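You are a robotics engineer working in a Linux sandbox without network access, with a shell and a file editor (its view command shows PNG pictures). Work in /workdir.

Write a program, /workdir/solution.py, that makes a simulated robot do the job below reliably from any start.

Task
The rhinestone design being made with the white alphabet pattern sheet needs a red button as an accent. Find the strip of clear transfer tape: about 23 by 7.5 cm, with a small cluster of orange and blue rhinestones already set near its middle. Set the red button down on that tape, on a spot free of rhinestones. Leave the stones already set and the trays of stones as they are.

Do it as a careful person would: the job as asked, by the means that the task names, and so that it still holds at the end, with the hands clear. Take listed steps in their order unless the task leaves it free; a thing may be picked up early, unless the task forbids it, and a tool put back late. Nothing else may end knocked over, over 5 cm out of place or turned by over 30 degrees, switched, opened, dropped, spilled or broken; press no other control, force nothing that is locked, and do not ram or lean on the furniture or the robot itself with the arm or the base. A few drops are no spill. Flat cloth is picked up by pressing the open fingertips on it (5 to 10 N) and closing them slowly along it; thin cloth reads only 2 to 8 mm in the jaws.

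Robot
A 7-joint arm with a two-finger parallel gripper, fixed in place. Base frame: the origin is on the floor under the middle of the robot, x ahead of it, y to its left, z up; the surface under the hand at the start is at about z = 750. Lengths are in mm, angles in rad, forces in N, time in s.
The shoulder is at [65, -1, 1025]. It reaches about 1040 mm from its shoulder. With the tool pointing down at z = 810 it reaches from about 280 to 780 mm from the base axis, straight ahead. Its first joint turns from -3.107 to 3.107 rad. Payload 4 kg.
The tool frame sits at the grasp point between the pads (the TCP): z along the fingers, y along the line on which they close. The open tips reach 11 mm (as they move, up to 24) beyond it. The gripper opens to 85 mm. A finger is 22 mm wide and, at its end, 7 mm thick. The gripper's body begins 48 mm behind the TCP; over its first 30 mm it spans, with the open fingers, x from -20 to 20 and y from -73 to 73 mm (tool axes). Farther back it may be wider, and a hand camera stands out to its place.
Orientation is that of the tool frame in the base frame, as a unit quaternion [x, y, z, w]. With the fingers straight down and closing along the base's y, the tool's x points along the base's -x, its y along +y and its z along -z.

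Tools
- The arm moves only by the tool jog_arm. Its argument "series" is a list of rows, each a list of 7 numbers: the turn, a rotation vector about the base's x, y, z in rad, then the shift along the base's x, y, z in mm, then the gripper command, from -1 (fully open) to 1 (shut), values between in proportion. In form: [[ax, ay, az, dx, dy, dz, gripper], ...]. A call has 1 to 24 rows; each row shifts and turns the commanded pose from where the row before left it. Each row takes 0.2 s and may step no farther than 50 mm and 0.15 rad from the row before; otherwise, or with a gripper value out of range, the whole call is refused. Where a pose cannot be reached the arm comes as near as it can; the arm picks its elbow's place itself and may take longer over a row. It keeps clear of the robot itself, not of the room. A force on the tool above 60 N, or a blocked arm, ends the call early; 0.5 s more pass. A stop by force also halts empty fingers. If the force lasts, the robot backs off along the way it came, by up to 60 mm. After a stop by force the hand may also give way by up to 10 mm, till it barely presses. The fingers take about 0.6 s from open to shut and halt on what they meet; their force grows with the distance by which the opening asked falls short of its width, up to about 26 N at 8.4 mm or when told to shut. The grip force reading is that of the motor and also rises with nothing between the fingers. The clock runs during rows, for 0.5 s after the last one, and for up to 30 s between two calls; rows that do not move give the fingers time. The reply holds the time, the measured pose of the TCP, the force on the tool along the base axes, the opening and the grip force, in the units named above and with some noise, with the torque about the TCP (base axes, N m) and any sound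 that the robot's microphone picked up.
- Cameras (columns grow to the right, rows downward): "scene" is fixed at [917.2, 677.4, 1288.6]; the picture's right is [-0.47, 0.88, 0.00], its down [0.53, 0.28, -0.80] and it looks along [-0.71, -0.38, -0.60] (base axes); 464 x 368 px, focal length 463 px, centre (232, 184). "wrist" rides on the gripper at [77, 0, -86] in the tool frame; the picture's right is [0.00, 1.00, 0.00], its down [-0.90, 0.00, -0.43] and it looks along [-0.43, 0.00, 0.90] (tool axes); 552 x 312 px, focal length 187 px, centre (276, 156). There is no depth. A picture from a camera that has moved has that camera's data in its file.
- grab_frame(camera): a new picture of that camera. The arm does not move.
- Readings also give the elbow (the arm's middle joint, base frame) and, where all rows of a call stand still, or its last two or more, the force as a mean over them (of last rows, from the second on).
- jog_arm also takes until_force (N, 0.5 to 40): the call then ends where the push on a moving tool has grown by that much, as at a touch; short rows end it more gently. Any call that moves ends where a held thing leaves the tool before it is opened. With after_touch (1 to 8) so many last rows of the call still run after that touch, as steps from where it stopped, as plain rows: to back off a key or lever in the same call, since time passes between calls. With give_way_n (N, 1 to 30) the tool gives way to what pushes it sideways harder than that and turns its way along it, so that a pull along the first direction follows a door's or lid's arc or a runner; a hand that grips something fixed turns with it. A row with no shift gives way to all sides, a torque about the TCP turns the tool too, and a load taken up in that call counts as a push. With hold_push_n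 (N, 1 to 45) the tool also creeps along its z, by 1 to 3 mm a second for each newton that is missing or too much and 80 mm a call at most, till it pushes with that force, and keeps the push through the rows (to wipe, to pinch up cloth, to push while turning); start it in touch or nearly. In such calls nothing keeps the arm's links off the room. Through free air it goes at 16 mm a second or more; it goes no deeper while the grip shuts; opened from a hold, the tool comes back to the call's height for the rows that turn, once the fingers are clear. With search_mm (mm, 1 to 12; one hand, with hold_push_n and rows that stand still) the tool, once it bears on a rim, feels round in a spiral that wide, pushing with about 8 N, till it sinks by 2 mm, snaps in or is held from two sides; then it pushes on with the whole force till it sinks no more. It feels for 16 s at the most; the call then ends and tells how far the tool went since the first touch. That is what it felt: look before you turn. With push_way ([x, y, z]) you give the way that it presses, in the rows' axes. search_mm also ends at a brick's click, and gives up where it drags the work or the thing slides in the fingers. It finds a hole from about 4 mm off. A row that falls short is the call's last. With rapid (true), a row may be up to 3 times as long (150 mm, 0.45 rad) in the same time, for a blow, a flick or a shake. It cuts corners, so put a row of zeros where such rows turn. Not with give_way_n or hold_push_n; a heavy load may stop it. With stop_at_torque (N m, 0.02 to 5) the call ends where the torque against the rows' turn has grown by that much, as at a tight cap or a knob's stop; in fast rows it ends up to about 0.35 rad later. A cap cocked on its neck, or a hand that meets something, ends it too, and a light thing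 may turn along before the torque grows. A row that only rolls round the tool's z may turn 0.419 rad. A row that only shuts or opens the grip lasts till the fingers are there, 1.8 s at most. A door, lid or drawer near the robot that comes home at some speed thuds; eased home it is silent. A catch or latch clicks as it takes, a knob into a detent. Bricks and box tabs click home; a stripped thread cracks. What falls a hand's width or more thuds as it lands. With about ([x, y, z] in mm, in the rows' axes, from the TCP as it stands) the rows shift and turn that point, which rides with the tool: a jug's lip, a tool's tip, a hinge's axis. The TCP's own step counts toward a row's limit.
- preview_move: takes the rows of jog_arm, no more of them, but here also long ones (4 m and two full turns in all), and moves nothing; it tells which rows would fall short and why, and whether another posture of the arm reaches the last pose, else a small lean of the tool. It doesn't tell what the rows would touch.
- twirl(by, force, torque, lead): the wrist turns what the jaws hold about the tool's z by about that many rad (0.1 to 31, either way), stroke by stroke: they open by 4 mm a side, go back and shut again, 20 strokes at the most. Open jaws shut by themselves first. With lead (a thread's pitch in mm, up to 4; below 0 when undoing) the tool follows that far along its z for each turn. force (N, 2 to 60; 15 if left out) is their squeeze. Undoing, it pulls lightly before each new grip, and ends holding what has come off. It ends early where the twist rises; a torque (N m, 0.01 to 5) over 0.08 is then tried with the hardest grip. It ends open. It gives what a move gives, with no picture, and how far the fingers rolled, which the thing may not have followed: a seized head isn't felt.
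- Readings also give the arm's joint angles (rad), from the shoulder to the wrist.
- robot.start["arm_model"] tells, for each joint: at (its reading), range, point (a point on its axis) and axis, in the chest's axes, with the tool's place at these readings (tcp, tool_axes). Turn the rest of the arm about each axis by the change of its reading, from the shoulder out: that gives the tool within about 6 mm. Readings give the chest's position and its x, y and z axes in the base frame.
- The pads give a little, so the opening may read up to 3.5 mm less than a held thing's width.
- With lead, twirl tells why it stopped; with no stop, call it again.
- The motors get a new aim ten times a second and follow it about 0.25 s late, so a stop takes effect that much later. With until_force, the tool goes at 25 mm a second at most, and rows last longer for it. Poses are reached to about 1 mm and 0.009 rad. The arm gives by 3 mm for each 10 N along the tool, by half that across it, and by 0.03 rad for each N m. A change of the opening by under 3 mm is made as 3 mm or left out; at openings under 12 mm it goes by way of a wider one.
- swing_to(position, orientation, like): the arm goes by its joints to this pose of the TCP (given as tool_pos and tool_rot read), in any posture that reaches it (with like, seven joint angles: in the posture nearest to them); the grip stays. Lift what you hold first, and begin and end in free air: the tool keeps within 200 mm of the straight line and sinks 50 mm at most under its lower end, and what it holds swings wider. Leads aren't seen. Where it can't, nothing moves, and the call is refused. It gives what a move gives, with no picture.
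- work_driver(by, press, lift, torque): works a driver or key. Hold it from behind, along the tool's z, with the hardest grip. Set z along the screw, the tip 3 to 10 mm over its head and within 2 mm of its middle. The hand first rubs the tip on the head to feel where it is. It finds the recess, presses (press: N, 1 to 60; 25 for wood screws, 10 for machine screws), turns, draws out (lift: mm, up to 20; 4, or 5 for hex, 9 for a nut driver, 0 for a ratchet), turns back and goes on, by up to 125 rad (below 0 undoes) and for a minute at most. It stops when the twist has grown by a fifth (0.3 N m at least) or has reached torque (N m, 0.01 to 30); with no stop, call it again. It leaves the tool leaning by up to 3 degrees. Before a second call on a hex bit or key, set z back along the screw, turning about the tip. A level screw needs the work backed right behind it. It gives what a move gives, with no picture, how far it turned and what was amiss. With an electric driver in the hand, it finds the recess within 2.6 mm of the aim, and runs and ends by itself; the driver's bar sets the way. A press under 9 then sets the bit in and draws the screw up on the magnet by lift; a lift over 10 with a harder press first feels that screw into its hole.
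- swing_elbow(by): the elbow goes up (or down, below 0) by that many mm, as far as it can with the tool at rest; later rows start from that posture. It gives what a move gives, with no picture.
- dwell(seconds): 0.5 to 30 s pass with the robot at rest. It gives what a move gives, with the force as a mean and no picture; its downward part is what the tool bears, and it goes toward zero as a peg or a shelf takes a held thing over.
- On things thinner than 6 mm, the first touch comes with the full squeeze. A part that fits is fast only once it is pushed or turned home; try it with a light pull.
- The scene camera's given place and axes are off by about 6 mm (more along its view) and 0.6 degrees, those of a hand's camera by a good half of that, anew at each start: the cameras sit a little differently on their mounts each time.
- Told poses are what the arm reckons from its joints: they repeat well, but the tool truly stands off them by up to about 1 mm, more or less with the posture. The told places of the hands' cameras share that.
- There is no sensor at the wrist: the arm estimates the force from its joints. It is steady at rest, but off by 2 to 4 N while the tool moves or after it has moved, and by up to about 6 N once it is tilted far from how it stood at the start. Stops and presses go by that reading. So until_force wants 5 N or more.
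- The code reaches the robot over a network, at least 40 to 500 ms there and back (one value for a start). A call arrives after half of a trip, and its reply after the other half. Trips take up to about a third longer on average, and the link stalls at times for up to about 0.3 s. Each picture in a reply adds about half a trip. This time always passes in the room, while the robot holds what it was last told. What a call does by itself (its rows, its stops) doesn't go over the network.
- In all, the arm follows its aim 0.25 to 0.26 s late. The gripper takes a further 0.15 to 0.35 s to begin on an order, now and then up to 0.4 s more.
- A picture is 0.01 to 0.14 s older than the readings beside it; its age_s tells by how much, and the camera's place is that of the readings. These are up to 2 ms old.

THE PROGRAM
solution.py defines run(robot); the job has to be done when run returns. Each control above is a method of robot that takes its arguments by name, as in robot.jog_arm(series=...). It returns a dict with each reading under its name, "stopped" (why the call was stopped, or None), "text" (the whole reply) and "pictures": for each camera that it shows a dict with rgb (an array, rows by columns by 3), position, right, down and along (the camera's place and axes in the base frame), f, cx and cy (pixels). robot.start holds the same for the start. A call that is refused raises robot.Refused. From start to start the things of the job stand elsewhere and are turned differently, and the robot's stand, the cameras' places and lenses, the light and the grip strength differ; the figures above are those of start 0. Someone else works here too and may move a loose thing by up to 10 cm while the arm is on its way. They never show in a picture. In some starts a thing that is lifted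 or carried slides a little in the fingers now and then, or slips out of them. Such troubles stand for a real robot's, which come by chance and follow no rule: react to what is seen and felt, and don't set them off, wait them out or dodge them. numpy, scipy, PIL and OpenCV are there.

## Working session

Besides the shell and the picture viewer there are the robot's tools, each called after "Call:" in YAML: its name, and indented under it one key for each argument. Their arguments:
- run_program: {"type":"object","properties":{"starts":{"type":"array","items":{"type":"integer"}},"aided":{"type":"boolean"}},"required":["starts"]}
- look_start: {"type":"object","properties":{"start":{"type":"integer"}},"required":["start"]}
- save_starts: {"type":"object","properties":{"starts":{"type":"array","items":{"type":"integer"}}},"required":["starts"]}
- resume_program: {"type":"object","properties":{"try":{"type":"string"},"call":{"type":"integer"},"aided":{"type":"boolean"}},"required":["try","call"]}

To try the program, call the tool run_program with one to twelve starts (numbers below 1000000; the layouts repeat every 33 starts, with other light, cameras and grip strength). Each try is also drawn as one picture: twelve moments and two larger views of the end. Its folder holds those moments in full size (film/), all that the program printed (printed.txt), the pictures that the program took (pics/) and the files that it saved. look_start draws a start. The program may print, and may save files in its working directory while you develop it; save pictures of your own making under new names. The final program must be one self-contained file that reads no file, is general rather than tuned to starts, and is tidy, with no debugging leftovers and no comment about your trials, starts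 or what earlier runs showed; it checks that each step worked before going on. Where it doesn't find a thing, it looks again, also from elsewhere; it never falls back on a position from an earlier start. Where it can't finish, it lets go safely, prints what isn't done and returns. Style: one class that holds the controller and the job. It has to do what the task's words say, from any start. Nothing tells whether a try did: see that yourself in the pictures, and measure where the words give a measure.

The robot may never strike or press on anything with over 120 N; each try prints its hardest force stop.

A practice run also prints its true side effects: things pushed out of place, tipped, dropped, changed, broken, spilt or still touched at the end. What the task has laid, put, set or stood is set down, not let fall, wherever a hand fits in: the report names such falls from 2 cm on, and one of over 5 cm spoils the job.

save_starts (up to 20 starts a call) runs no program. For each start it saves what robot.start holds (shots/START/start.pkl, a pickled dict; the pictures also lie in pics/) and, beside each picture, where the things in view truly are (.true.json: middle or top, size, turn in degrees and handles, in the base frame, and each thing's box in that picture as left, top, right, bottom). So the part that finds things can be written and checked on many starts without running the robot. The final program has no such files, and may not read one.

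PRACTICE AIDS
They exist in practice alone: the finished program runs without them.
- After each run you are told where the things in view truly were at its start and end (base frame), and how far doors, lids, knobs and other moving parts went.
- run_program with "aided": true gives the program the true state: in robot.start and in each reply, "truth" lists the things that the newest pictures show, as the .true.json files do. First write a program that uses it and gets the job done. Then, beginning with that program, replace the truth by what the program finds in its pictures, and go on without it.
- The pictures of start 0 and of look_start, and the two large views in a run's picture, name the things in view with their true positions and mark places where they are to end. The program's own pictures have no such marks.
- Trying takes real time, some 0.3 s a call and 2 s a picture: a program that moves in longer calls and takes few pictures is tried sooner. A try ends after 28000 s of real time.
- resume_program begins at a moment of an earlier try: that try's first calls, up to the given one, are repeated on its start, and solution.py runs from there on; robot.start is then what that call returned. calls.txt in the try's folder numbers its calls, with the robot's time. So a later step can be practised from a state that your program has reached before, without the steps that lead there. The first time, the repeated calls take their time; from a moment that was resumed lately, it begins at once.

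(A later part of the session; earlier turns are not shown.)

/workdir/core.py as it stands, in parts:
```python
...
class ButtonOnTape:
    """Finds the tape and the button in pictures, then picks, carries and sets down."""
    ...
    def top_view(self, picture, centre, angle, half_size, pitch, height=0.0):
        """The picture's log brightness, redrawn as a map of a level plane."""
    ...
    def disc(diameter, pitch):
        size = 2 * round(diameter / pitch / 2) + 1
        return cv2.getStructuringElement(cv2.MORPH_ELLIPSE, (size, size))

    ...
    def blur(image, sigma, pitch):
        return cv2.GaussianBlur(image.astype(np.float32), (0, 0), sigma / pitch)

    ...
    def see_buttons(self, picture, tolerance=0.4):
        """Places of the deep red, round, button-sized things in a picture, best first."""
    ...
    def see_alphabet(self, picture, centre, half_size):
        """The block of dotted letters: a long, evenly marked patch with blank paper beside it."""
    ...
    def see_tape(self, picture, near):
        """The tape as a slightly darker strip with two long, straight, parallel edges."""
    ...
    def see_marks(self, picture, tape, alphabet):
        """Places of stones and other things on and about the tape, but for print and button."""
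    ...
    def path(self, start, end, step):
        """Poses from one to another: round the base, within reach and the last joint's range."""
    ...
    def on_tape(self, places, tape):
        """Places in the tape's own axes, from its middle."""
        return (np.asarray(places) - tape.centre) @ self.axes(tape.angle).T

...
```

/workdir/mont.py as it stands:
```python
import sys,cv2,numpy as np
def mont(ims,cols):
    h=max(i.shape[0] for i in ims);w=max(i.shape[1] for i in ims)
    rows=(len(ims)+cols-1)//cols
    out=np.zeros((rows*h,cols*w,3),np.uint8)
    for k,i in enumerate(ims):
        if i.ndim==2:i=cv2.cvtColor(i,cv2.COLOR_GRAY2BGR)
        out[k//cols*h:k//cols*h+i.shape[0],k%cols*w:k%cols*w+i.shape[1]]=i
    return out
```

View /workdir/v/b.png

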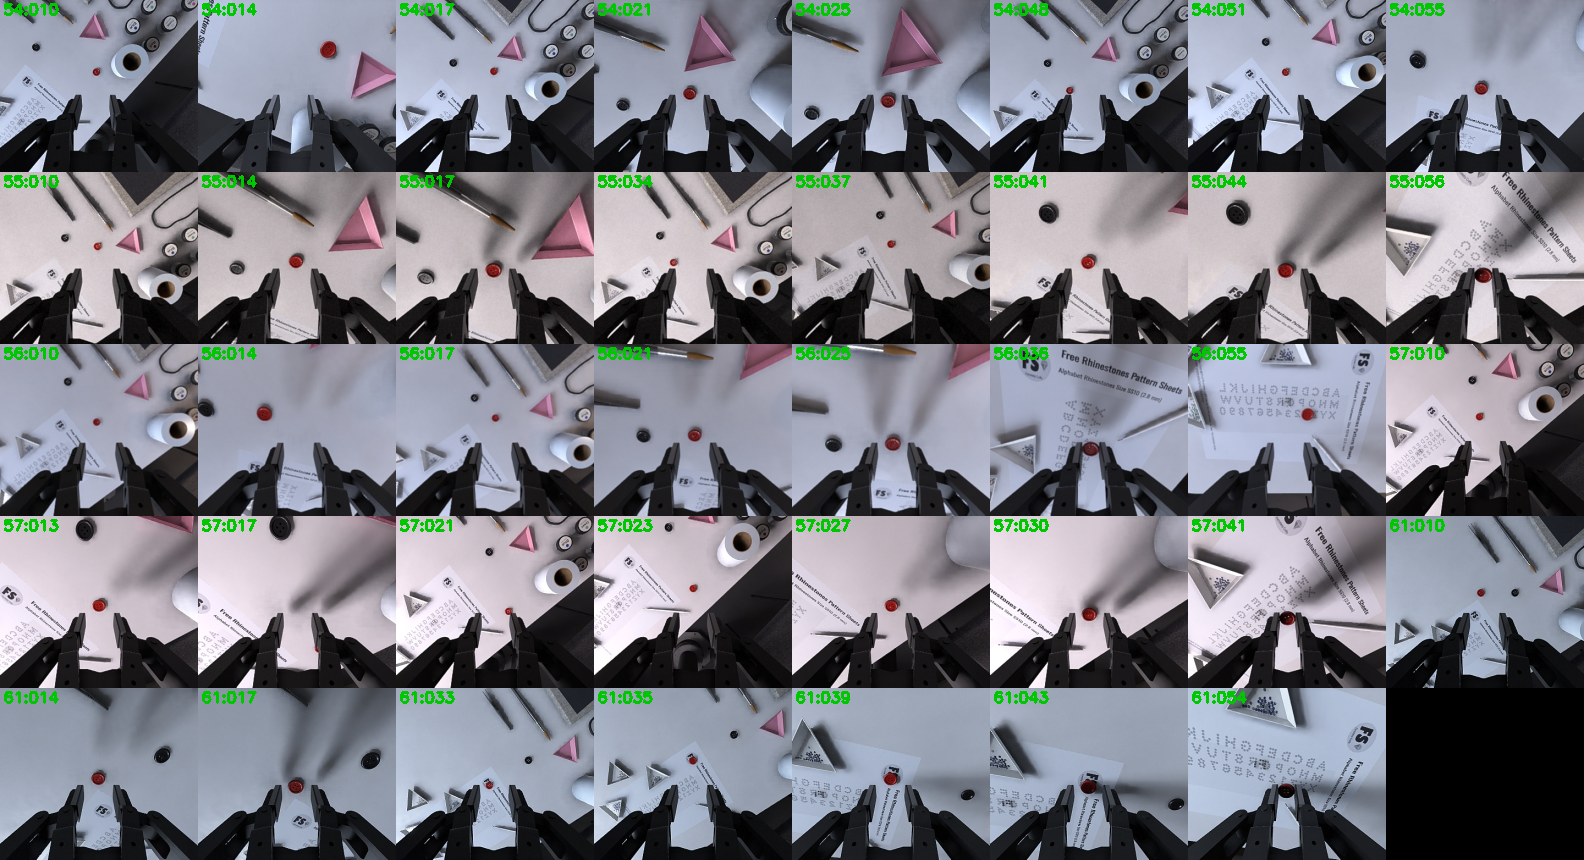

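Call:
run_program:
  starts: [990,992,993,994,996,997,999,1000,1002,1003,1005,1009]

```text
start 990: the program ran to its end; ended at 46 s after 39 calls; force stops 0; side effects: none; picture: runs/018_start990/film.png
truly, at the start (base frame, mm): button middle [604.0, 414.0, 752.0], turned -63.0 degrees; transfer tape middle [341.0, 488.0, 750.0], its own corners [[455.0, 518.0, 750.0], [229.0, 525.0, 750.0], [227.0, 457.0, 750.0], [453.0, 450.0, 750.0]], 100% lying open; wax picker middle [443.0, 399.0, 753.0], turned 131.0 degrees; roll of transfer tape middle [685.0, 385.0, 784.0], turned 180.0 degrees; pattern sheet middle [350.0, 500.0, 750.0], its own corners [[503.0, 598.0, 750.0], [207.0, 612.0, 750.0], [197.0, 402.0, 750.0], [494.0, 388.0, 750.0]], 100% lying open; pot lid middle [763.0, 368.0, 772.0], turned 180.0 degrees; pot lid middle [763.0, 435.0, 772.0], turned 180.0 degrees; pink sorting tray middle [696.0, 497.0, 755.0], turned -85.0 degrees; tray of blue stones middle [353.0, 591.0, 756.0], turned 89.0 degrees; pot lid middle [827.0, 370.0, 772.0], turned 180.0 degrees; tray of green stones middle [198.0, 505.0, 755.0], turned 67.0 degrees
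truly, at the end (base frame, mm): button middle [690.0, 450.0, 752.0], turned -56.0 degrees; transfer tape middle [341.0, 488.0, 750.0], its own corners [[455.0, 518.0, 750.0], [229.0, 525.0, 750.0], [227.0, 457.0, 750.0], [453.0, 450.0, 750.0]], 100% lying open; roll of transfer tape middle [685.0, 385.0, 784.0], turned 180.0 degrees; pot lid middle [763.0, 435.0, 772.0], turned 180.0 degrees; pot lid middle [763.0, 368.0, 772.0], turned 180.0 degrees; pink sorting tray middle [696.0, 497.0, 755.0], turned -85.0 degrees; pot lid middle [824.0, 437.0, 772.0], turned 180.0 degrees; pot lid middle [827.0, 370.0, 772.0], turned 180.0 degrees; green stone pot middle [824.0, 437.0, 761.0], turned 180.0 degrees; crystal stone pot middle [827.0, 370.0, 761.0], turned 180.0 degrees; wax picker middle [443.0, 399.0, 753.0], turned 131.0 degrees; pot lid middle [893.0, 438.0, 772.0], turned 180.0 degrees; pot lid middle [894.0, 366.0, 772.0], turned 180.0 degrees; stone brush middle [670.0, 672.0, 755.0], turned -88.0 degrees; pink stone pot middle [894.0, 366.0, 761.0], turned 180.0 degrees; button middle [560.0, 652.0, 752.0], turned 180.0 degrees
truly, parts that move: tweezer leg turns from 0 (shut) to 4 (open) degrees: -0 at the start, -0 to -0 on the way, -0 at the end
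Attempt 1 failed: the button is not to be seen under the hand.
Attempt 2 failed: the button lies where the hand cannot take it.
Attempt 3 failed: the button lies where the hand cannot take it.
Attempt 4 failed: the button lies where the hand cannot take it.
Attempt 5 failed: the button lies where the hand cannot take it.
Attempt 6 failed: the button lies where the hand cannot take it.
Attempt 7 failed: the button lies where the hand cannot take it.
Attempt 8 failed: the button lies where the hand cannot take it.
Attempt 9 failed: the button lies where the hand cannot take it.
Attempt 10 failed: the button lies where the hand cannot take it.
Attempt 11 failed: the button lies where the hand cannot take it.
Attempt 12 failed: the button lies where the hand cannot take it.
Not done: the red button has not been set on a free spot of the tape.

start 992: the program ran to its end; ended at 61 s after 36 calls; force stops 0; side effects: none; picture: runs/018_start992/film.png
truly, at the start (base frame, mm): button middle [435.0, 307.0, 752.0], turned 36.0 degrees; transfer tape middle [241.0, 438.0, 750.0], its own corners [[355.0, 468.0, 750.0], [129.0, 475.0, 750.0], [127.0, 407.0, 750.0], [353.0, 400.0, 750.0]], 100% lying open; tray of green stones middle [98.0, 455.0, 755.0], turned 67.0 degrees; tray of purple stones middle [88.0, 536.0, 755.0], turned 131.0 degrees; pattern sheet middle [250.0, 450.0, 750.0], its own corners [[403.0, 548.0, 750.0], [107.0, 562.0, 750.0], [97.0, 352.0, 750.0], [394.0, 338.0, 750.0]], 100% lying open; tray of orange stones middle [176.0, 592.0, 755.0], turned -46.0 degrees; tray of blue stones middle [253.0, 541.0, 756.0], turned 89.0 degrees; yellow sorting tray middle [5.0, 681.0, 755.0], turned -160.0 degrees; wax picker middle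 [343.0, 349.0, 753.0], turned 131.0 degrees; squeegee middle [-125.0, 665.0, 756.0], turned -102.0 degrees
truly, at the end (base frame, mm): button middle [289.0, 437.0, 752.0], turned 36.0 degrees; transfer tape middle [241.0, 438.0, 750.0], its own corners [[355.0, 468.0, 750.0], [129.0, 475.0, 750.0], [127.0, 407.0, 750.0], [353.0, 400.0, 750.0]], 100% lying open; pattern sheet middle [250.0, 450.0, 750.0], its own corners [[403.0, 548.0, 750.0], [107.0, 562.0, 750.0], [97.0, 352.0, 750.0], [394.0, 338.0, 750.0]], 100% lying open; wax picker middle [343.0, 349.0, 753.0], turned 131.0 degrees; tray of blue stones middle [253.0, 541.0, 756.0], turned 89.0 degrees; tray of green stones middle [98.0, 455.0, 755.0], turned 67.0 degrees; tray of purple stones middle [88.0, 536.0, 755.0], turned 131.0 degrees; tray of orange stones middle [176.0, 592.0, 755.0], turned -46.0 degrees; button middle [460.0, 565.0, 752.0], turned 180.0 degrees; roll of transfer tape middle [585.0, 335.0, 784.0], turned 180.0 degrees; pink sorting tray middle [596.0, 447.0, 755.0], turned -85.0 degrees
truly, parts that move: tweezer leg turns from 0 (shut) to 4 (open) degrees: -0 at the start, -0 to -0 on the way, -0 at the end
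Done: the red button lies on the tape, clear of the rhinestones.

start 993: the program ran to its end; ended at 66 s after 42 calls; force stops 0; side effects: none; picture: runs/018_start993/film.png
truly, at the start (base frame, mm): button middle [403.0, 365.0, 752.0], turned -59.0 degrees; transfer tape middle [141.0, 438.0, 750.0], its own corners [[255.0, 468.0, 750.0], [29.0, 475.0, 750.0], [27.0, 407.0, 750.0], [253.0, 400.0, 750.0]], 100% lying open; wax picker middle [243.0, 349.0, 753.0], turned 131.0 degrees; roll of transfer tape middle [485.0, 335.0, 784.0], turned 180.0 degrees; pattern sheet middle [150.0, 450.0, 750.0], its own corners [[303.0, 548.0, 750.0], [7.0, 562.0, 750.0], [-3.0, 352.0, 750.0], [294.0, 338.0, 750.0]], 100% lying open; button middle [360.0, 548.0, 752.0], turned 180.0 degrees; pink sorting tray middle [496.0, 447.0, 755.0], turned -85.0 degrees; tray of blue stones middle [153.0, 542.0, 756.0], turned 89.0 degrees; pot lid middle [563.0, 385.0, 772.0], turned 180.0 degrees; pot lid middle [627.0, 320.0, 772.0], turned 180.0 degrees; pot lid middle [624.0, 387.0, 772.0], turned 180.0 degrees; stone brush middle [470.0, 622.0, 755.0], turned -88.0 degrees; tweezer leg middle [403.0, 647.0, 754.0], turned to -0.0 degrees (shut 0.0, open 4.0); tweezers middle [408.0, 655.0, 754.0], turned 180.0 degrees; pot lid middle [694.0, 316.0, 772.0], turned 180.0 degrees; pot lid middle [693.0, 388.0, 772.0], turned 180.0 degrees
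truly, at the end (base frame, mm): button middle [188.0, 434.0, 752.0], turned -67.0 degrees; transfer tape middle [141.0, 438.0, 750.0], its own corners [[255.0, 468.0, 750.0], [29.0, 475.0, 750.0], [27.0, 407.0, 750.0], [253.0, 400.0, 750.0]], 100% lying open; pattern sheet middle [150.0, 450.0, 750.0], its own corners [[303.0, 548.0, 750.0], [7.0, 562.0, 750.0], [-3.0, 352.0, 750.0], [294.0, 338.0, 750.0]], 100% lying open; wax picker middle [243.0, 349.0, 753.0], turned 131.0 degrees; tray of blue stones middle [153.0, 542.0, 756.0], turned 89.0 degrees; tray of green stones middle [-2.0, 456.0, 755.0], turned 67.0 degrees; tray of purple stones middle [-12.0, 536.0, 755.0], turned 131.0 degrees; button middle [360.0, 548.0, 752.0], turned 180.0 degrees; roll of transfer tape middle [485.0, 335.0, 784.0], turned 180.0 degrees; pink sorting tray middle [496.0, 447.0, 755.0], turned -85.0 degrees; stone brush middle [470.0, 622.0, 755.0], turned -88.0 degrees; pot lid middle [563.0, 385.0, 772.0], turned 180.0 degrees
truly, parts that move: tweezer leg turns from 0 (shut) to 4 (open) degrees: -0 at the start, -0 to -0 on the way, -0 at the end
Attempt 1 failed: the button has moved.
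Done: the red button lies on the tape, clear of the rhinestones.

start 994: the program ran to its end; ended at 66 s after 42 calls; force stops 0; side effects: none; picture: runs/018_start994/film.png
truly, at the start (base frame, mm): button middle [424.0, 603.0, 752.0], turned 112.0 degrees; transfer tape middle [241.0, 488.0, 750.0], its own corners [[355.0, 518.0, 750.0], [129.0, 525.0, 750.0], [127.0, 457.0, 750.0], [353.0, 450.0, 750.0]], 100% lying open; tray of green stones middle [98.0, 505.0, 755.0], turned 67.0 degrees; tray of purple stones middle [88.0, 586.0, 755.0], turned 131.0 degrees; tray of orange stones middle [176.0, 642.0, 755.0], turned -46.0 degrees; pattern sheet middle [250.0, 500.0, 750.0], its own corners [[403.0, 598.0, 750.0], [107.0, 612.0, 750.0], [97.0, 402.0, 750.0], [394.0, 388.0, 750.0]], 100% lying open; tray of blue stones middle [253.0, 591.0, 756.0], turned 89.0 degrees; yellow sorting tray middle [5.0, 731.0, 755.0], turned -160.0 degrees; squeegee middle [-125.0, 715.0, 756.0], turned -102.0 degrees; wax picker middle [343.0, 399.0, 753.0], turned 131.0 degrees
truly, at the end (base frame, mm): button middle [288.0, 483.0, 752.0], turned 110.0 degrees; transfer tape middle [241.0, 488.0, 750.0], its own corners [[355.0, 518.0, 750.0], [129.0, 525.0, 750.0], [127.0, 457.0, 750.0], [353.0, 450.0, 750.0]], 100% lying open; pattern sheet middle [250.0, 500.0, 750.0], its own corners [[403.0, 598.0, 750.0], [107.0, 612.0, 750.0], [97.0, 402.0, 750.0], [394.0, 388.0, 750.0]], 100% lying open; wax picker middle [343.0, 399.0, 753.0], turned 131.0 degrees; tray of blue stones middle [253.0, 592.0, 756.0], turned 88.0 degrees; tray of green stones middle [98.0, 505.0, 755.0], turned 67.0 degrees; tray of purple stones middle [88.0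, 586.0, 755.0], turned 131.0 degrees; tray of orange stones middle [176.0, 642.0, 755.0], turned -46.0 degrees; button middle [460.0, 622.0, 752.0], turned 180.0 degrees; roll of transfer tape middle [585.0, 385.0, 784.0], turned 180.0 degrees; yellow sorting tray middle [5.0, 731.0, 755.0], turned -160.0 degrees; pink sorting tray middle [596.0, 497.0, 755.0], turned -85.0 degrees; stone brush middle [570.0, 672.0, 755.0], turned -88.0 degrees
truly, parts that move: tweezer leg turns from 0 (shut) to 4 (open) degrees: -0 at the start, -0 to -0 on the way, -0 at the end
Done: the red button lies on the tape, clear of the rhinestones.

start 996: the program ran to its end; ended at 59 s after 36 calls; force stops 0; side effects: none; picture: runs/018_start996/film.png
truly, at the start (base frame, mm): button middle [310.0, 682.0, 752.0], turned 99.0 degrees; transfer tape middle [191.0, 488.0, 750.0], its own corners [[305.0, 518.0, 750.0], [79.0, 525.0, 750.0], [77.0, 457.0, 750.0], [303.0, 450.0, 750.0]], 100% lying open; pattern sheet middle [200.0, 500.0, 750.0], its own corners [[353.0, 598.0, 750.0], [57.0, 612.0, 750.0], [47.0, 402.0, 750.0], [344.0, 388.0, 750.0]], 100% lying open; tray of green stones middle [48.0, 505.0, 755.0], turned 67.0 degrees; tray of blue stones middle [203.0, 592.0, 756.0], turned 89.0 degrees; tray of purple stones middle [38.0, 586.0, 755.0], turned 131.0 degrees; tray of orange stones middle [126.0, 642.0, 755.0], turned -46.0 degrees; wax picker middle [293.0, 399.0, 753.0], turned 131.0 degrees; button middle [410.0, 598.0, 752.0], turned 180.0 degrees; yellow sorting tray middle [-45.0, 731.0, 755.0], turned -160.0 degrees; tweezer leg middle [453.0, 697.0, 754.0], turned to -0.0 degrees (shut 0.0, open 4.0); tweezers middle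 [458.0, 705.0, 754.0], turned 180.0 degrees; squeegee middle [-175.0, 715.0, 756.0], turned -102.0 degrees
truly, at the end (base frame, mm): button middle [238.0, 488.0, 752.0], turned 98.0 degrees; transfer tape middle [191.0, 488.0, 750.0], its own corners [[305.0, 518.0, 750.0], [79.0, 525.0, 750.0], [77.0, 457.0, 750.0], [303.0, 450.0, 750.0]], 100% lying open; pattern sheet middle [200.0, 500.0, 750.0], its own corners [[353.0, 598.0, 750.0], [57.0, 612.0, 750.0], [47.0, 402.0, 750.0], [344.0, 388.0, 750.0]], 100% lying open; wax picker middle [293.0, 399.0, 753.0], turned 131.0 degrees; tray of blue stones middle [203.0, 592.0, 756.0], turned 89.0 degrees; tray of green stones middle [48.0, 505.0, 755.0], turned 67.0 degrees; tray of purple stones middle [38.0, 586.0, 755.0], turned 131.0 degrees; tray of orange stones middle [126.0, 642.0, 755.0], turned -46.0 degrees; button middle [410.0, 598.0, 752.0], turned 180.0 degrees; roll of transfer tape middle [535.0, 385.0, 784.0], turned 180.0 degrees; tweezer leg middle [453.0, 697.0, 754.0], turned to -0.0 degrees (shut 0.0, open 4.0); tweezers middle [458.0, 705.0, 754.0], turned 180.0 degrees; yellow sorting tray middle [-45.0, 731.0, 755.0], turned -160.0 degrees
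truly, parts that move: tweezer leg turns from 0 (shut) to 4 (open) degrees: -0 at the start, -0 to -0 on the way, -0 at the end
Done: the red button lies on the tape, clear of the rhinestones.

start 997: the program ran to its end; ended at 65 s after 44 calls; force stops 0; side effects: none; picture: runs/018_start997/film.png
truly, at the start (base frame, mm): button middle [445.0, 464.0, 752.0], turned 99.0 degrees; transfer tape middle [241.0, 438.0, 750.0], its own corners [[355.0, 468.0, 750.0], [129.0, 475.0, 750.0], [127.0, 407.0, 750.0], [353.0, 400.0, 750.0]], 100% lying open; wax picker middle [343.0, 349.0, 753.0], turned 131.0 degrees; pattern sheet middle [250.0, 450.0, 750.0], its own corners [[403.0, 548.0, 750.0], [106.0, 562.0, 750.0], [97.0, 352.0, 750.0], [394.0, 338.0, 750.0]], 100% lying open; tray of blue stones middle [253.0, 542.0, 756.0], turned 89.0 degrees; tray of green stones middle [98.0, 456.0, 755.0], turned 67.0 degrees; tray of orange stones middle [176.0, 592.0, 755.0], turned -46.0 degrees; button middle [460.0, 595.0, 752.0], turned 180.0 degrees; roll of transfer tape middle [585.0, 335.0, 784.0], turned -180.0 degrees; pink sorting tray middle [596.0, 447.0, 755.0], turned -85.0 degrees; tweezer leg middle [503.0, 648.0, 754.0], turned to -0.0 degrees (shut 0.0, open 4.0); tweezers middle [507.0, 655.0, 754.0], turned 180.0 degrees; stone brush middle [570.0, 622.0, 755.0], turned -88.0 degrees; pot lid middle [663.0, 385.0, 772.0], turned -180.0 degrees
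truly, at the end (base frame, mm): button middle [289.0, 436.0, 752.0], turned 93.0 degrees; transfer tape middle [241.0, 438.0, 750.0], its own corners [[355.0, 468.0, 750.0], [129.0, 475.0, 750.0], [127.0, 407.0, 750.0], [353.0, 400.0, 750.0]], 100% lying open; pattern sheet middle [250.0, 450.0, 750.0], its own corners [[403.0, 548.0, 750.0], [106.0, 562.0, 750.0], [97.0, 352.0, 750.0], [394.0, 338.0, 750.0]], 100% lying open; wax picker middle [343.0, 349.0, 753.0], turned 131.0 degrees; tray of blue stones middle [253.0, 542.0, 756.0], turned 89.0 degrees; tray of green stones middle [98.0, 456.0, 755.0], turned 67.0 degrees; tray of purple stones middle [88.0, 536.0, 755.0], turned 131.0 degrees; tray of orange stones middle [176.0, 592.0, 755.0], turned -46.0 degrees; button middle [460.0, 595.0, 752.0], turned 180.0 degrees; roll of transfer tape middle [585.0, 335.0, 784.0], turned -180.0 degrees; pink sorting tray middle [596.0, 447.0, 755.0], turned -85.0 degrees; tweezer leg middle [503.0, 648.0, 754.0], turned to -0.0 degrees (shut 0.0, open 4.0); stone brush middle [570.0, 622.0, 755.0], turned -88.0 degrees; pot lid middle [663.0, 385.0, 772.0], turned -180.0 degrees
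truly, parts that move: tweezer leg turns from 0 (shut) to 4 (open) degrees: -0 at the start, -0 to -0 on the way, -0 at the end
Attempt 1 failed: the button is not to be seen under the hand.
Done: the red button lies on the tape, clear of the rhinestones.

start 999: the program ran to its end; ended at 103 s after 63 calls; force stops 0; side effects: none; picture: runs/018_start999/film.png
truly, at the start (base frame, mm): button middle [545.0, 405.0, 752.0], turned -122.0 degrees; transfer tape middle [291.0, 538.0, 750.0], its own corners [[405.0, 568.0, 750.0], [179.0, 575.0, 750.0], [177.0, 507.0, 750.0], [403.0, 500.0, 750.0]], 100% lying open; wax picker middle [393.0, 449.0, 753.0], turned 131.0 degrees; roll of transfer tape middle [635.0, 435.0, 784.0], turned 180.0 degrees; pot lid middle [713.0, 418.0, 772.0], turned 180.0 degrees; pattern sheet middle [300.0, 550.0, 750.0], its own corners [[453.0, 648.0, 750.0], [157.0, 662.0, 750.0], [147.0, 452.0, 750.0], [444.0, 438.0, 750.0]], 100% lying open; pot lid middle [713.0, 485.0, 772.0], turned 180.0 degrees; button middle [564.0, 600.0, 752.0], turned 180.0 degrees; pink sorting tray middle [646.0, 547.0, 755.0], turned -85.0 degrees; pot lid middle [777.0, 420.0, 772.0], turned 180.0 degrees
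truly, at the end (base frame, mm): button middle [340.0, 536.0, 752.0], turned -122.0 degrees; transfer tape middle [291.0, 539.0, 750.0], its own corners [[405.0, 571.0, 750.0], [179.0, 576.0, 750.0], [177.0, 507.0, 750.0], [403.0, 503.0, 750.0]], 100% lying open; pattern sheet middle [300.0, 551.0, 750.0], its own corners [[452.0, 651.0, 750.0], [155.0, 662.0, 750.0], [148.0, 452.0, 750.0], [445.0, 441.0, 750.0]], 100% lying open; wax picker middle [394.0, 451.0, 753.0], turned 129.0 degrees; tray of blue stones middle [302.0, 644.0, 756.0], turned 89.0 degrees; tray of green stones middle [148.0, 555.0, 755.0], turned 67.0 degrees; tray of purple stones middle [137.0, 636.0, 755.0], turned 130.0 degrees; tray of orange stones middle [226.0, 692.0, 755.0], turned -46.0 degrees; button middle [564.0, 600.0, 752.0], turned 180.0 degrees; roll of transfer tape middle [635.0, 435.0, 784.0], turned 180.0 degrees; tweezer leg middle [553.0, 747.0, 754.0], turned to -0.0 degrees (shut 0.0, open 4.0); tweezers middle [558.0, 755.0, 754.0], turned 180.0 degrees; stone brush middle [620.0, 722.0, 755.0], turned -88.0 degrees
truly, parts that move: tweezer leg turns from 0 (shut) to 4 (open) degrees: -0 at the start, -0 to -0 on the way, -0 at the end
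Attempt 1 failed: the button did not get to the tape.
Done: the red button lies on the tape, clear of the rhinestones.

start 1000: the program ran to its end; ended at 70 s after 48 calls; force stops 0; side effects: none; picture: runs/018_start1000/film.png
truly, at the start (base frame, mm): button middle [606.0, 506.0, 752.0], turned -146.0 degrees; transfer tape middle [341.0, 588.0, 750.0], its own corners [[455.0, 618.0, 750.0], [229.0, 625.0, 750.0], [227.0, 557.0, 750.0], [453.0, 550.0, 750.0]], 100% lying open; tray of green stones middle [198.0, 605.0, 755.0], turned 67.0 degrees; tray of purple stones middle [188.0, 686.0, 755.0], turned 131.0 degrees; pattern sheet middle [350.0, 600.0, 750.0], its own corners [[503.0, 698.0, 750.0], [207.0, 712.0, 750.0], [197.0, 502.0, 750.0], [494.0, 488.0, 750.0]], 100% lying open; squeegee middle [-25.0, 815.0, 756.0], turned -102.0 degrees
truly, at the end (base frame, mm): button middle [390.0, 585.0, 752.0], turned -153.0 degrees; transfer tape middle [341.0, 588.0, 750.0], its own corners [[455.0, 618.0, 750.0], [229.0, 625.0, 750.0], [227.0, 557.0, 750.0], [453.0, 550.0, 750.0]], 100% lying open; pattern sheet middle [350.0, 600.0, 750.0], its own corners [[503.0, 698.0, 750.0], [207.0, 712.0, 750.0], [197.0, 502.0, 750.0], [494.0, 488.0, 750.0]], 100% lying open; wax picker middle [443.0, 499.0, 753.0], turned 131.0 degrees; tray of blue stones middle [353.0, 691.0, 756.0], turned 89.0 degrees; tray of green stones middle [198.0, 605.0, 755.0], turned 67.0 degrees; tray of purple stones middle [188.0, 686.0, 755.0], turned 131.0 degrees; tray of orange stones middle [276.0, 742.0, 755.0], turned -46.0 degrees; button middle [560.0, 743.0, 752.0], turned 180.0 degrees; roll of transfer tape middle [685.0, 485.0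, 784.0], turned 180.0 degrees; yellow sorting tray middle [105.0, 831.0, 755.0], turned -160.0 degrees; pink sorting tray middle [696.0, 597.0, 755.0], turned -85.0 degrees; tweezer leg middle [603.0, 797.0, 754.0], turned to -0.0 degrees (shut 0.0, open 4.0); tweezers middle [608.0, 805.0, 754.0], turned 180.0 degrees; stone brush middle [670.0, 772.0, 755.0], turned -88.0 degrees; pot lid middle [763.0, 535.0, 772.0], turned 180.0 degrees
truly, parts that move: tweezer leg turns from 0 (shut) to 4 (open) degrees: -0 at the start, -0 to -0 on the way, -0 at the end
Attempt 1 failed: the button has moved.
Done: the red button lies on the tape, clear of the rhinestones.

start 1002: the program ran to its end; ended at 60 s after 42 calls; force stops 0; side effects: none; picture: runs/018_start1002/film.png
truly, at the start (base frame, mm): button middle [428.0, 605.0, 752.0], turned -26.0 degrees; transfer tape middle [241.0, 488.0, 750.0], its own corners [[355.0, 518.0, 750.0], [129.0, 525.0, 750.0], [127.0, 457.0, 750.0], [353.0, 450.0, 750.0]], 100% lying open; wax picker middle [343.0, 399.0, 753.0], turned 131.0 degrees; pattern sheet middle [250.0, 500.0, 750.0], its own corners [[403.0, 598.0, 750.0], [107.0, 612.0, 750.0], [97.0, 402.0, 750.0], [394.0, 388.0, 750.0]], 100% lying open; tray of blue stones middle [253.0, 591.0, 756.0], turned 89.0 degrees; tray of green stones middle [98.0, 505.0, 755.0], turned 67.0 degrees; tray of purple stones middle [88.0, 586.0, 755.0], turned 131.0 degrees; roll of transfer tape middle [585.0, 385.0, 784.0], turned 180.0 degrees; tray of orange stones middle [176.0, 642.0, 755.0], turned -46.0 degrees; button middle [516.0, 550.0, 752.0], turned 180.0 degrees; pink sorting tray middle [596.0, 497.0, 755.0], turned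 -85.0 degrees; pot lid middle [663.0, 435.0, 772.0], turned 180.0 degrees
truly, at the end (base frame, mm): button middle [288.0, 485.0, 752.0], turned -29.0 degrees; transfer tape middle [241.0, 488.0, 750.0], its own corners [[355.0, 518.0, 750.0], [129.0, 525.0, 750.0], [127.0, 457.0, 750.0], [353.0, 450.0, 750.0]], 100% lying open; pattern sheet middle [250.0, 500.0, 750.0], its own corners [[403.0, 598.0, 750.0], [107.0, 612.0, 750.0], [97.0, 402.0, 750.0], [394.0, 388.0, 750.0]], 100% lying open; wax picker middle [343.0, 399.0, 753.0], turned 131.0 degrees; tray of blue stones middle [253.0, 591.0, 756.0], turned 89.0 degrees; tray of green stones middle [98.0, 505.0, 755.0], turned 67.0 degrees; tray of purple stones middle [88.0, 586.0, 755.0], turned 131.0 degrees; tray of orange stones middle [176.0, 642.0, 755.0], turned -46.0 degrees; button middle [516.0, 550.0, 752.0], turned 180.0 degrees; roll of transfer tape middle [585.0, 385.0, 784.0], turned 180.0 degrees; yellow sorting tray middle [5.0, 731.0, 755.0], turned -160.0 degrees; tweezer leg middle [503.0, 697.0, 754.0], turned to -0.0 degrees (shut 0.0, open 4.0); tweezers middle [508.0, 705.0, 754.0], turned 180.0 degrees; stone brush middle [570.0, 672.0, 755.0], turned -88.0 degrees
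truly, parts that move: tweezer leg turns from 0 (shut) to 4 (open) degrees: -0 at the start, -0 to -0 on the way, -0 at the end
Done: the red button lies on the tape, clear of the rhinestones.

start 1003: the program ran to its end; ended at 64 s after 39 calls; force stops 0; side effects: none; picture: runs/018_start1003/film.png
truly, at the start (base frame, mm): button middle [558.0, 425.0, 752.0], turned -22.0 degrees; transfer tape middle [341.0, 588.0, 750.0], its own corners [[455.0, 618.0, 750.0], [229.0, 625.0, 750.0], [227.0, 557.0, 750.0], [453.0, 550.0, 750.0]], 100% lying open; tray of green stones middle [198.0, 606.0, 755.0], turned 67.0 degrees; pattern sheet middle [350.0, 600.0, 750.0], its own corners [[503.0, 698.0, 750.0], [206.0, 712.0, 750.0], [197.0, 502.0, 750.0], [494.0, 488.0, 750.0]], 100% lying open; wax picker middle [443.0, 499.0, 753.0], turned 131.0 degrees; tray of purple stones middle [188.0, 686.0, 755.0], turned 131.0 degrees; tray of blue stones middle [353.0, 692.0, 756.0], turned 89.0 degrees
truly, at the end (base frame, mm): button middle [387.0, 588.0, 752.0], turned -24.0 degrees; transfer tape middle [341.0, 588.0, 750.0], its own corners [[455.0, 618.0, 750.0], [229.0, 625.0, 750.0], [227.0, 557.0, 750.0], [453.0, 550.0, 750.0]], 100% lying open; pattern sheet middle [350.0, 600.0, 750.0], its own corners [[503.0, 698.0, 750.0], [206.0, 712.0, 750.0], [197.0, 502.0, 750.0], [494.0, 488.0, 750.0]], 100% lying open; wax picker middle [443.0, 499.0, 753.0], turned 131.0 degrees; tray of blue stones middle [353.0, 692.0, 756.0], turned 89.0 degrees; tray of green stones middle [198.0, 606.0, 755.0], turned 67.0 degrees; tray of purple stones middle [188.0, 686.0, 755.0], turned 131.0 degrees; tray of orange stones middle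 [276.0, 742.0, 755.0], turned -46.0 degrees; button middle [595.0, 650.0, 752.0], turned 180.0 degrees; roll of transfer tape middle [685.0, 485.0, 784.0], turned -180.0 degrees; yellow sorting tray middle [105.0, 831.0, 755.0], turned -160.0 degrees
Done: the red button lies on the tape, clear of the rhinestones.

start 1005: the program ran to its end; ended at 316 s after 219 calls; force stops 0; side effects: button was dropped, not set down; button was let fall 8 cm into its place; picture: runs/018_start1005/film.png
truly, at the start (base frame, mm): button middle [358.0, 344.0, 752.0], turned 16.0 degrees; transfer tape middle [141.0, 488.0, 750.0], its own corners [[255.0, 518.0, 750.0], [29.0, 525.0, 750.0], [27.0, 457.0, 750.0], [253.0, 450.0, 750.0]], 100% lying open; roll of transfer tape middle [485.0, 385.0, 784.0], turned 180.0 degrees; pot lid middle [563.0, 368.0, 772.0], turned 180.0 degrees; pot lid middle [627.0, 370.0, 772.0], turned 180.0 degrees; pot lid middle [563.0, 435.0, 772.0], turned 180.0 degrees; pot lid middle [624.0, 437.0, 772.0], turned 180.0 degrees; wax picker middle [243.0, 399.0, 753.0], turned 131.0 degrees; pot lid middle [694.0, 366.0, 772.0], turned 180.0 degrees; pink sorting tray middle [496.0, 497.0, 755.0], turned -85.0 degrees; pot lid middle [693.0, 438.0, 772.0], turned 180.0 degrees; pot lid middle [761.0, 366.0, 772.0], turned 180.0 degrees
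truly, at the end (base frame, mm): button middle [666.0, 365.0, 752.0], turned -118.0 degrees; transfer tape middle [141.0, 488.0, 750.0], its own corners [[255.0, 518.0, 750.0], [29.0, 525.0, 750.0], [27.0, 457.0, 750.0], [253.0, 450.0, 750.0]], 100% lying open; pot lid middle [700.0, 368.0, 772.0], turned -177.0 degrees; pot lid middle [761.0, 366.0, 772.0], turned 180.0 degrees; pot lid middle [627.0, 370.0, 772.0], turned 180.0 degrees; dial middle [835.0, 390.0, 798.0], turned to 0.0 degrees (shut 0.0, open 355.0); crystal stone pot middle [627.0, 370.0, 761.0], turned 180.0 degrees; pot lid middle [761.0, 432.0, 772.0], turned 180.0 degrees; pot lid middle [693.0, 438.0, 772.0], turned 180.0 degrees; orange stone pot middle [761.0, 432.0, 761.0], turned 180.0 degrees; kitchen timer middle [835.0, 390.0, 767.0], turned 180.0 degrees; violet stone pot middle [693.0, 438.0, 761.0], turned 180.0 degrees; pot lid middle [624.0, 437.0, 772.0], turned 180.0 degrees; pot lid middle [563.0, 368.0, 772.0], turned 180.0 degrees; green stone pot middle [624.0, 437.0, 761.0], turned 180.0 degrees; red stone pot middle [563.0, 368.0, 761.0], turned 180.0 degrees
truly, parts that move: dial turns from 0 (shut) to 355 (open) degrees: 0 at the start, 0 to 0 on the way, 0 at the end
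Attempt 1 failed: the button did not get to the tape.
Attempt 2 failed: the button has moved.
Attempt 3 failed: the button did not get to the tape.
Attempt 4 failed: the button is not to be seen under the hand.
Attempt 5 failed: the button is not to be seen on the tape.
Attempt 6 failed: the button is not to be seen under the hand.
Attempt 7 failed: the button is not to be seen on the tape.
Attempt 8 failed: the button is not to be seen on the tape.
Attempt 9 failed: the hand did not get down to the button.
Done: the red button lies on the tape, clear of the rhinestones.

start 1009: the program ran to its end; ended at 147 s after 90 calls; force stops 0; side effects: none; picture: runs/018_start1009/film.png
truly, at the start (base frame, mm): button middle [527.0, 543.0, 752.0], turned -69.0 degrees; transfer tape middle [241.0, 538.0, 750.0], its own corners [[355.0, 568.0, 750.0], [129.0, 575.0, 750.0], [127.0, 507.0, 750.0], [353.0, 500.0, 750.0]], 100% lying open; tray of green stones middle [98.0, 555.0, 755.0], turned 67.0 degrees; pattern sheet middle [250.0, 550.0, 750.0], its own corners [[403.0, 648.0, 750.0], [107.0, 662.0, 750.0], [97.0, 452.0, 750.0], [394.0, 438.0, 750.0]], 100% lying open; wax picker middle [343.0, 449.0, 753.0], turned 131.0 degrees; tray of purple stones middle [88.0, 636.0, 755.0], turned 131.0 degrees; tray of blue stones middle [253.0, 641.0, 756.0], turned 89.0 degrees; tray of orange stones middle [176.0, 692.0, 755.0], turned -46.0 degrees
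truly, at the end (base frame, mm): button middle [289.0, 535.0, 752.0], turned -47.0 degrees; transfer tape middle [241.0, 537.0, 750.0], its own corners [[355.0, 567.0, 750.0], [129.0, 574.0, 750.0], [127.0, 506.0, 750.0], [353.0, 499.0, 750.0]], 100% lying open; pattern sheet middle [250.0, 550.0, 750.0], its own corners [[403.0, 648.0, 750.0], [107.0, 662.0, 750.0], [97.0, 452.0, 750.0], [394.0, 439.0, 750.0]], 100% lying open; wax picker middle [343.0, 449.0, 753.0], turned 130.0 degrees; tray of blue stones middle [253.0, 642.0, 756.0], turned 89.0 degrees; tray of green stones middle [98.0, 555.0, 755.0], turned 67.0 degrees; tray of purple stones middle [88.0, 636.0, 755.0], turned 131.0 degrees; tray of orange stones middle [176.0, 692.0, 755.0], turned -46.0 degrees; button middle [460.0, 665.0, 752.0], turned 180.0 degrees; roll of transfer tape middle [585.0, 435.0, 784.0], turned 180.0 degrees; pink sorting tray middle [596.0, 547.0, 755.0], turned -85.0 degrees; pot lid middle [663.0, 485.0, 772.0], turned 180.0 degrees; blue stone pot middle [663.0, 485.0, 761.0], turned 180.0 degrees; pot lid middle [663.0, 418.0, 772.0], turned 180.0 degrees; red stone pot middle [663.0, 418.0, 761.0], turned 180.0 degrees
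truly, parts that move: tweezer leg turns from 0 (shut) to 4 (open) degrees: -0 at the start, -0 to -0 on the way, -0 at the end
Attempt 1 failed: the button did not get to the tape.
Attempt 2 failed: the button is not to be seen under the hand.
Attempt 3 failed: the button did not get to the tape.
Done: the red button lies on the tape, clear of the rhinestones.
```

```bash
cd /workdir && cat > seq.py <<'E'
import glob,cv2,json,sys,numpy as np
from mont import mont
import core
J=core.ButtonOnTape.__new__(core.ButtonOnTape)
def load(f):
    j=json.load(open(f[:-4]+'.json'))
    p={k:(np.array(v) if isinstance(v,list) else v) for k,v in j.items()}
    p['rgb']=cv2.imread(f)[...,::-1]; return p
if __name__=='__main__':
    d=sys.argv[1]; lo,hi=int(sys.argv[2]),int(sys.argv[3]); sc=float(sys.argv[4]); cols=int(sys.argv[5])
    ims=[];out=[]
    for f in sorted(glob.glob(f'runs/{d}/pics/*.png')):
        n=f.split('/')[-1]
        if not lo<=int(n[:3])<=hi: continue
        p=load(f); b=J.see_buttons(p)
        out.append(f"{n[:5]}({p['position'][0]:.0f},{p['position'][1]:.0f},z{p['position'][2]-750:.0f}):{[np.round(x).astype(int).tolist() for x in b]}")
        i=cv2.imread(f); i=cv2.resize(i,(int(552*sc),int(312*sc)),interpolation=cv2.INTER_AREA)
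        cv2.putText(i,n[:5],(3,14),0,.5,(0,200,0),2); ims.append(i)
    print('\n'.join(out))
    cv2.imwrite('v/b.png',mont(ims,cols))
E
python seq.py 018_start1005 1 999 0.45 7
```

```text
002_s(-140,546,z708):[[355, 348]]
006_w(721,366,z180):[]
010_w(354,347,z295):[[361, 343]]
014_w(375,416,z145):[[360, 345]]
017_w(373,417,z122):[[360, 346]]
051_w(358,343,z295):[[363, 340]]
055_w(337,414,z145):[[399, 425]]
059_w(399,422,z295):[[402, 424]]
063_w(475,432,z145):[[402, 423]]
066_w(475,431,z122):[[403, 422]]
082_w(400,423,z295):[]
083_s(-140,546,z708):[]
085_w(687,361,z294):[[668, 372]]
089_w(742,364,z147):[]
092_w(665,371,z296):[[668, 371]]
096_w(588,390,z142):[[663, 375]]
099_w(587,391,z119):[[664, 375]]
110_w(588,381,z128):[[675, 363]]
124_w(720,365,z180):[[667, 364]]
128_w(664,362,z296):[[668, 362]]
131_w(740,374,z145):[]
134_w(664,362,z296):[[668, 362]]
138_w(587,361,z144):[[663, 365]]
141_w(587,362,z121):[[663, 365]]
151_w(587,362,z128):[[674, 365]]
168_w(722,365,z179):[[667, 364]]
171_w(665,362,z295):[[668, 361]]
175_w(740,353,z145):[]
178_w(740,353,z122):[]
188_w(739,354,z130):[[655, 362]]
205_w(721,365,z179):[[666, 364]]
208_w(664,362,z295):[[667, 362]]
211_w(721,307,z145):[[665, 359]]
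217_w(666,364,z293):[[667, 362]]
220_w(738,384,z144):[[665, 362]]
223_w(739,384,z121):[]
233_w(740,385,z130):[[657, 361]]
252_w(724,368,z180):[[667, 366]]
```

View /workdir/v/b.png

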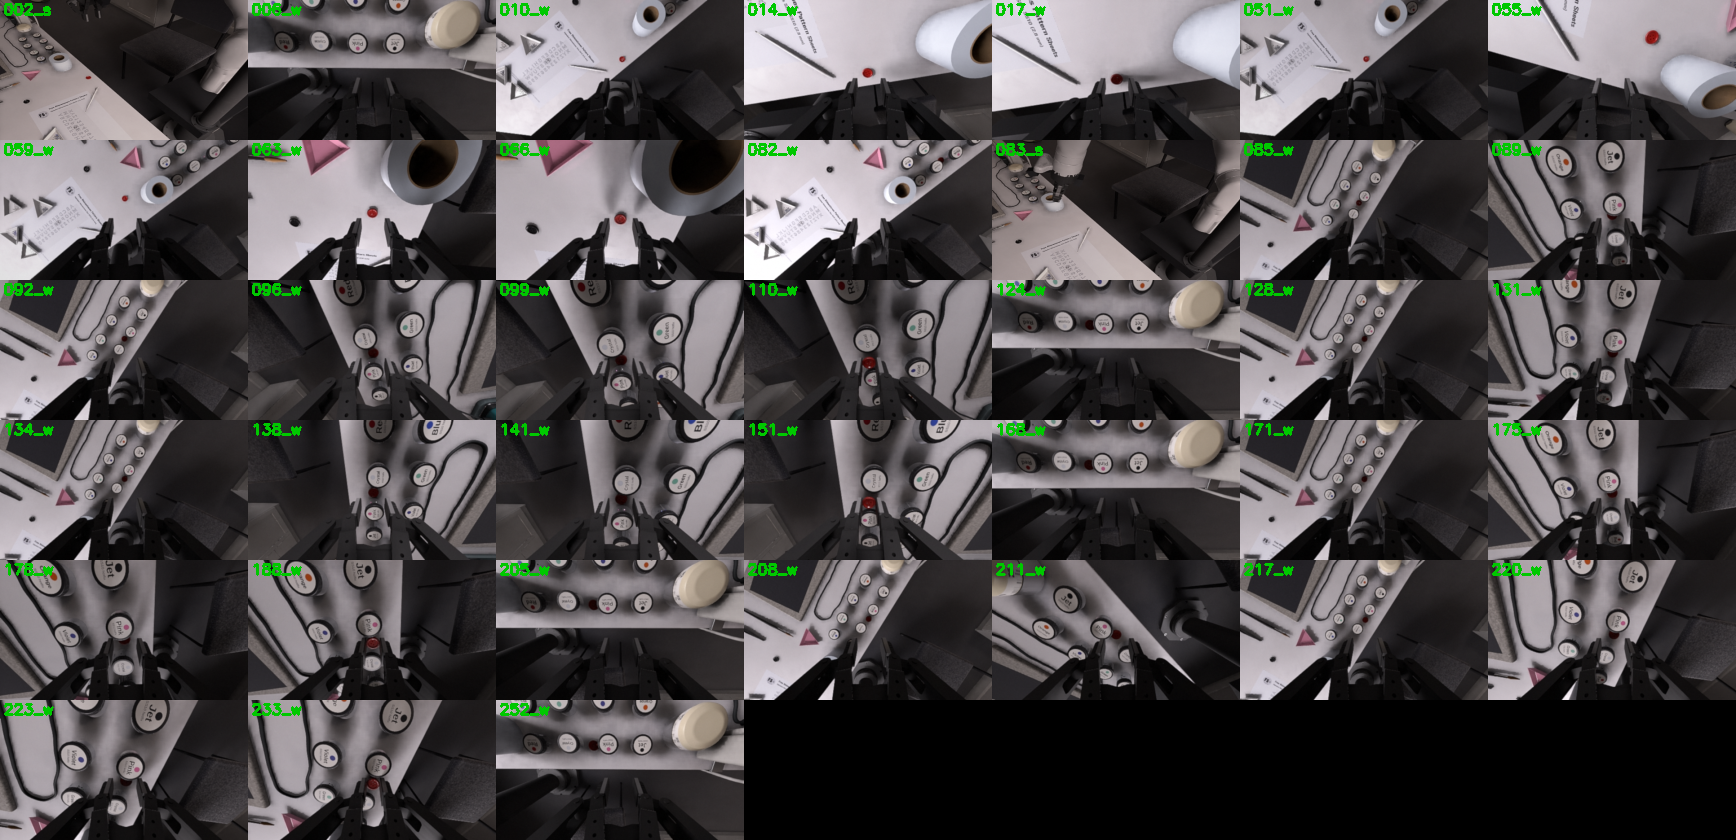

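```bash
cd /workdir && cat > ev1.py <<'E'
import glob,cv2,json,sys,re,pickle,numpy as np
from multiprocessing import Pool
from seq import load
import core
J=core.ButtonOnTape.__new__(core.ButtonOnTape)
def truth(n):
    for f in glob.glob(f'shots/{n%33}/pics/*.true.json'):
        for t in json.load(open(f))['things']:
            if t['name']=='transfer tape': return np.array(t['centre'][:2])
def one(d):
    n=int(d.split('start')[1]); T=truth(n); out=[]
    for f in sorted(glob.glob(d+'/pics/*_wrist.png'))[1:]:
        j=json.load(open(f[:-4]+'.json'))
        if not 172<j['position'][2]-750<260: continue
        p=load(f)
        a=J.see_alphabet(p,p['position'][:2],200); t=J.see_tape(p,a); m=J.see_marks(p,t,a)
        central=(np.abs(J.on_tape(m,t))<[45,t.width/2]).all(axis=1)
        v=J.top_view(p,t.centre,t.angle,(110,t.width/2),0.75)
        ink,ground=J.ink(v)
        inkb=J.blur(ink,0.6,v.pitch)
        va=J.top_view(p,a.centre,a.angle,(98,24),0.75); ia=J.blur(J.ink(va)[0],0.6,.75)
        dots=(va.seen&(ia>0.08)&(ia==cv2.dilate(ia,J.disc(3,.75)))).sum()
        g=ground[v.seen]
        st=m[central]
        ext=np.linalg.norm(st-np.median(st,axis=0),axis=1) if len(st) else np.zeros(1)
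        out.append((f[5:].replace('/pics/',':')[:-10],round(np.linalg.norm(t.centre-T)),round(a.score,2),round(t.score,2),int(central.sum()),int(dots),round(float(np.median(g)),2),round(float(np.percentile(g,95)-np.percentile(g,5)),2),round(float(np.percentile(ext,90)),1),round(v.seen.mean(),2)))
        if len(out)>=1 and n!=1005: break
    return out
if __name__=='__main__':
    ds=[d for d in sorted(glob.glob('runs/*_start*')) if int(d[5:8])>=7]
    with Pool(4) as P: R=sum(P.map(one,ds),[])
    print('name err alpha tape ncentral dots gmed gspread ext seen')
    A=np.array([r[1:] for r in R if r[1]<15]); print(len(A)); print('min',A.min(0)); print('max',A.max(0))
    for r in R:
        if r[1]>=15: print(*r)
E
nproc; python ev1.py; python - <<'E'
import sys; sys.path.insert(0,'/workdir')
import os; os.chdir('/workdir')
from seq import *
p=load('runs/018_start1005/pics/002_scene.png')
a=J.see_alphabet(p,np.array([315,150.]),780); print(a)
a=J.see_alphabet(p,np.array([141,500.]),200); print(a)
E
```

```text
2
name err alpha tape ncentral dots gmed gspread ext seen
54
min [ 0.00e+00  6.10e-01  4.80e-01  5.80e+01  2.25e+02 -3.20e-01  7.00e-02
  5.10e+00  1.00e+00]
max [ 1.10e+01  9.30e-01  6.70e-01  1.40e+02  3.01e+02 -2.00e-02  2.70e-01
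  1.22e+01  1.00e+00]
014_start25:013 528 0.5 0.19 34 59 -0.23 0.32 39.6 0.43
014_start32:050 328 0.3 0.18 11 39 -0.34 0.59 36.6 0.99
014_start7:048 393 0.28 0.21 415 28 -0.27 1.3 31.4 0.75
018_start1005:006 561 0.68 0.59 0 72 -0.15 1.18 0.0 1.0
018_start1005:124 561 0.68 0.59 316 79 -0.15 1.24 24.4 1.0
018_start1005:168 590 0.68 0.55 1044 89 -0.33 1.04 63.2 1.0
018_start1005:205 561 0.68 0.56 314 78 -0.15 1.24 25.4 1.0
018_start1005:252 558 0.68 0.6 447 80 -0.14 1.27 24.6 1.0
namespace(score=0.64108806848526, centre=array([720., 366.]), angle=np.float64(0.0))
namespace(score=0.5933101177215576, centre=array([187.5, 510.5]), angle=np.float64(0.0))
```

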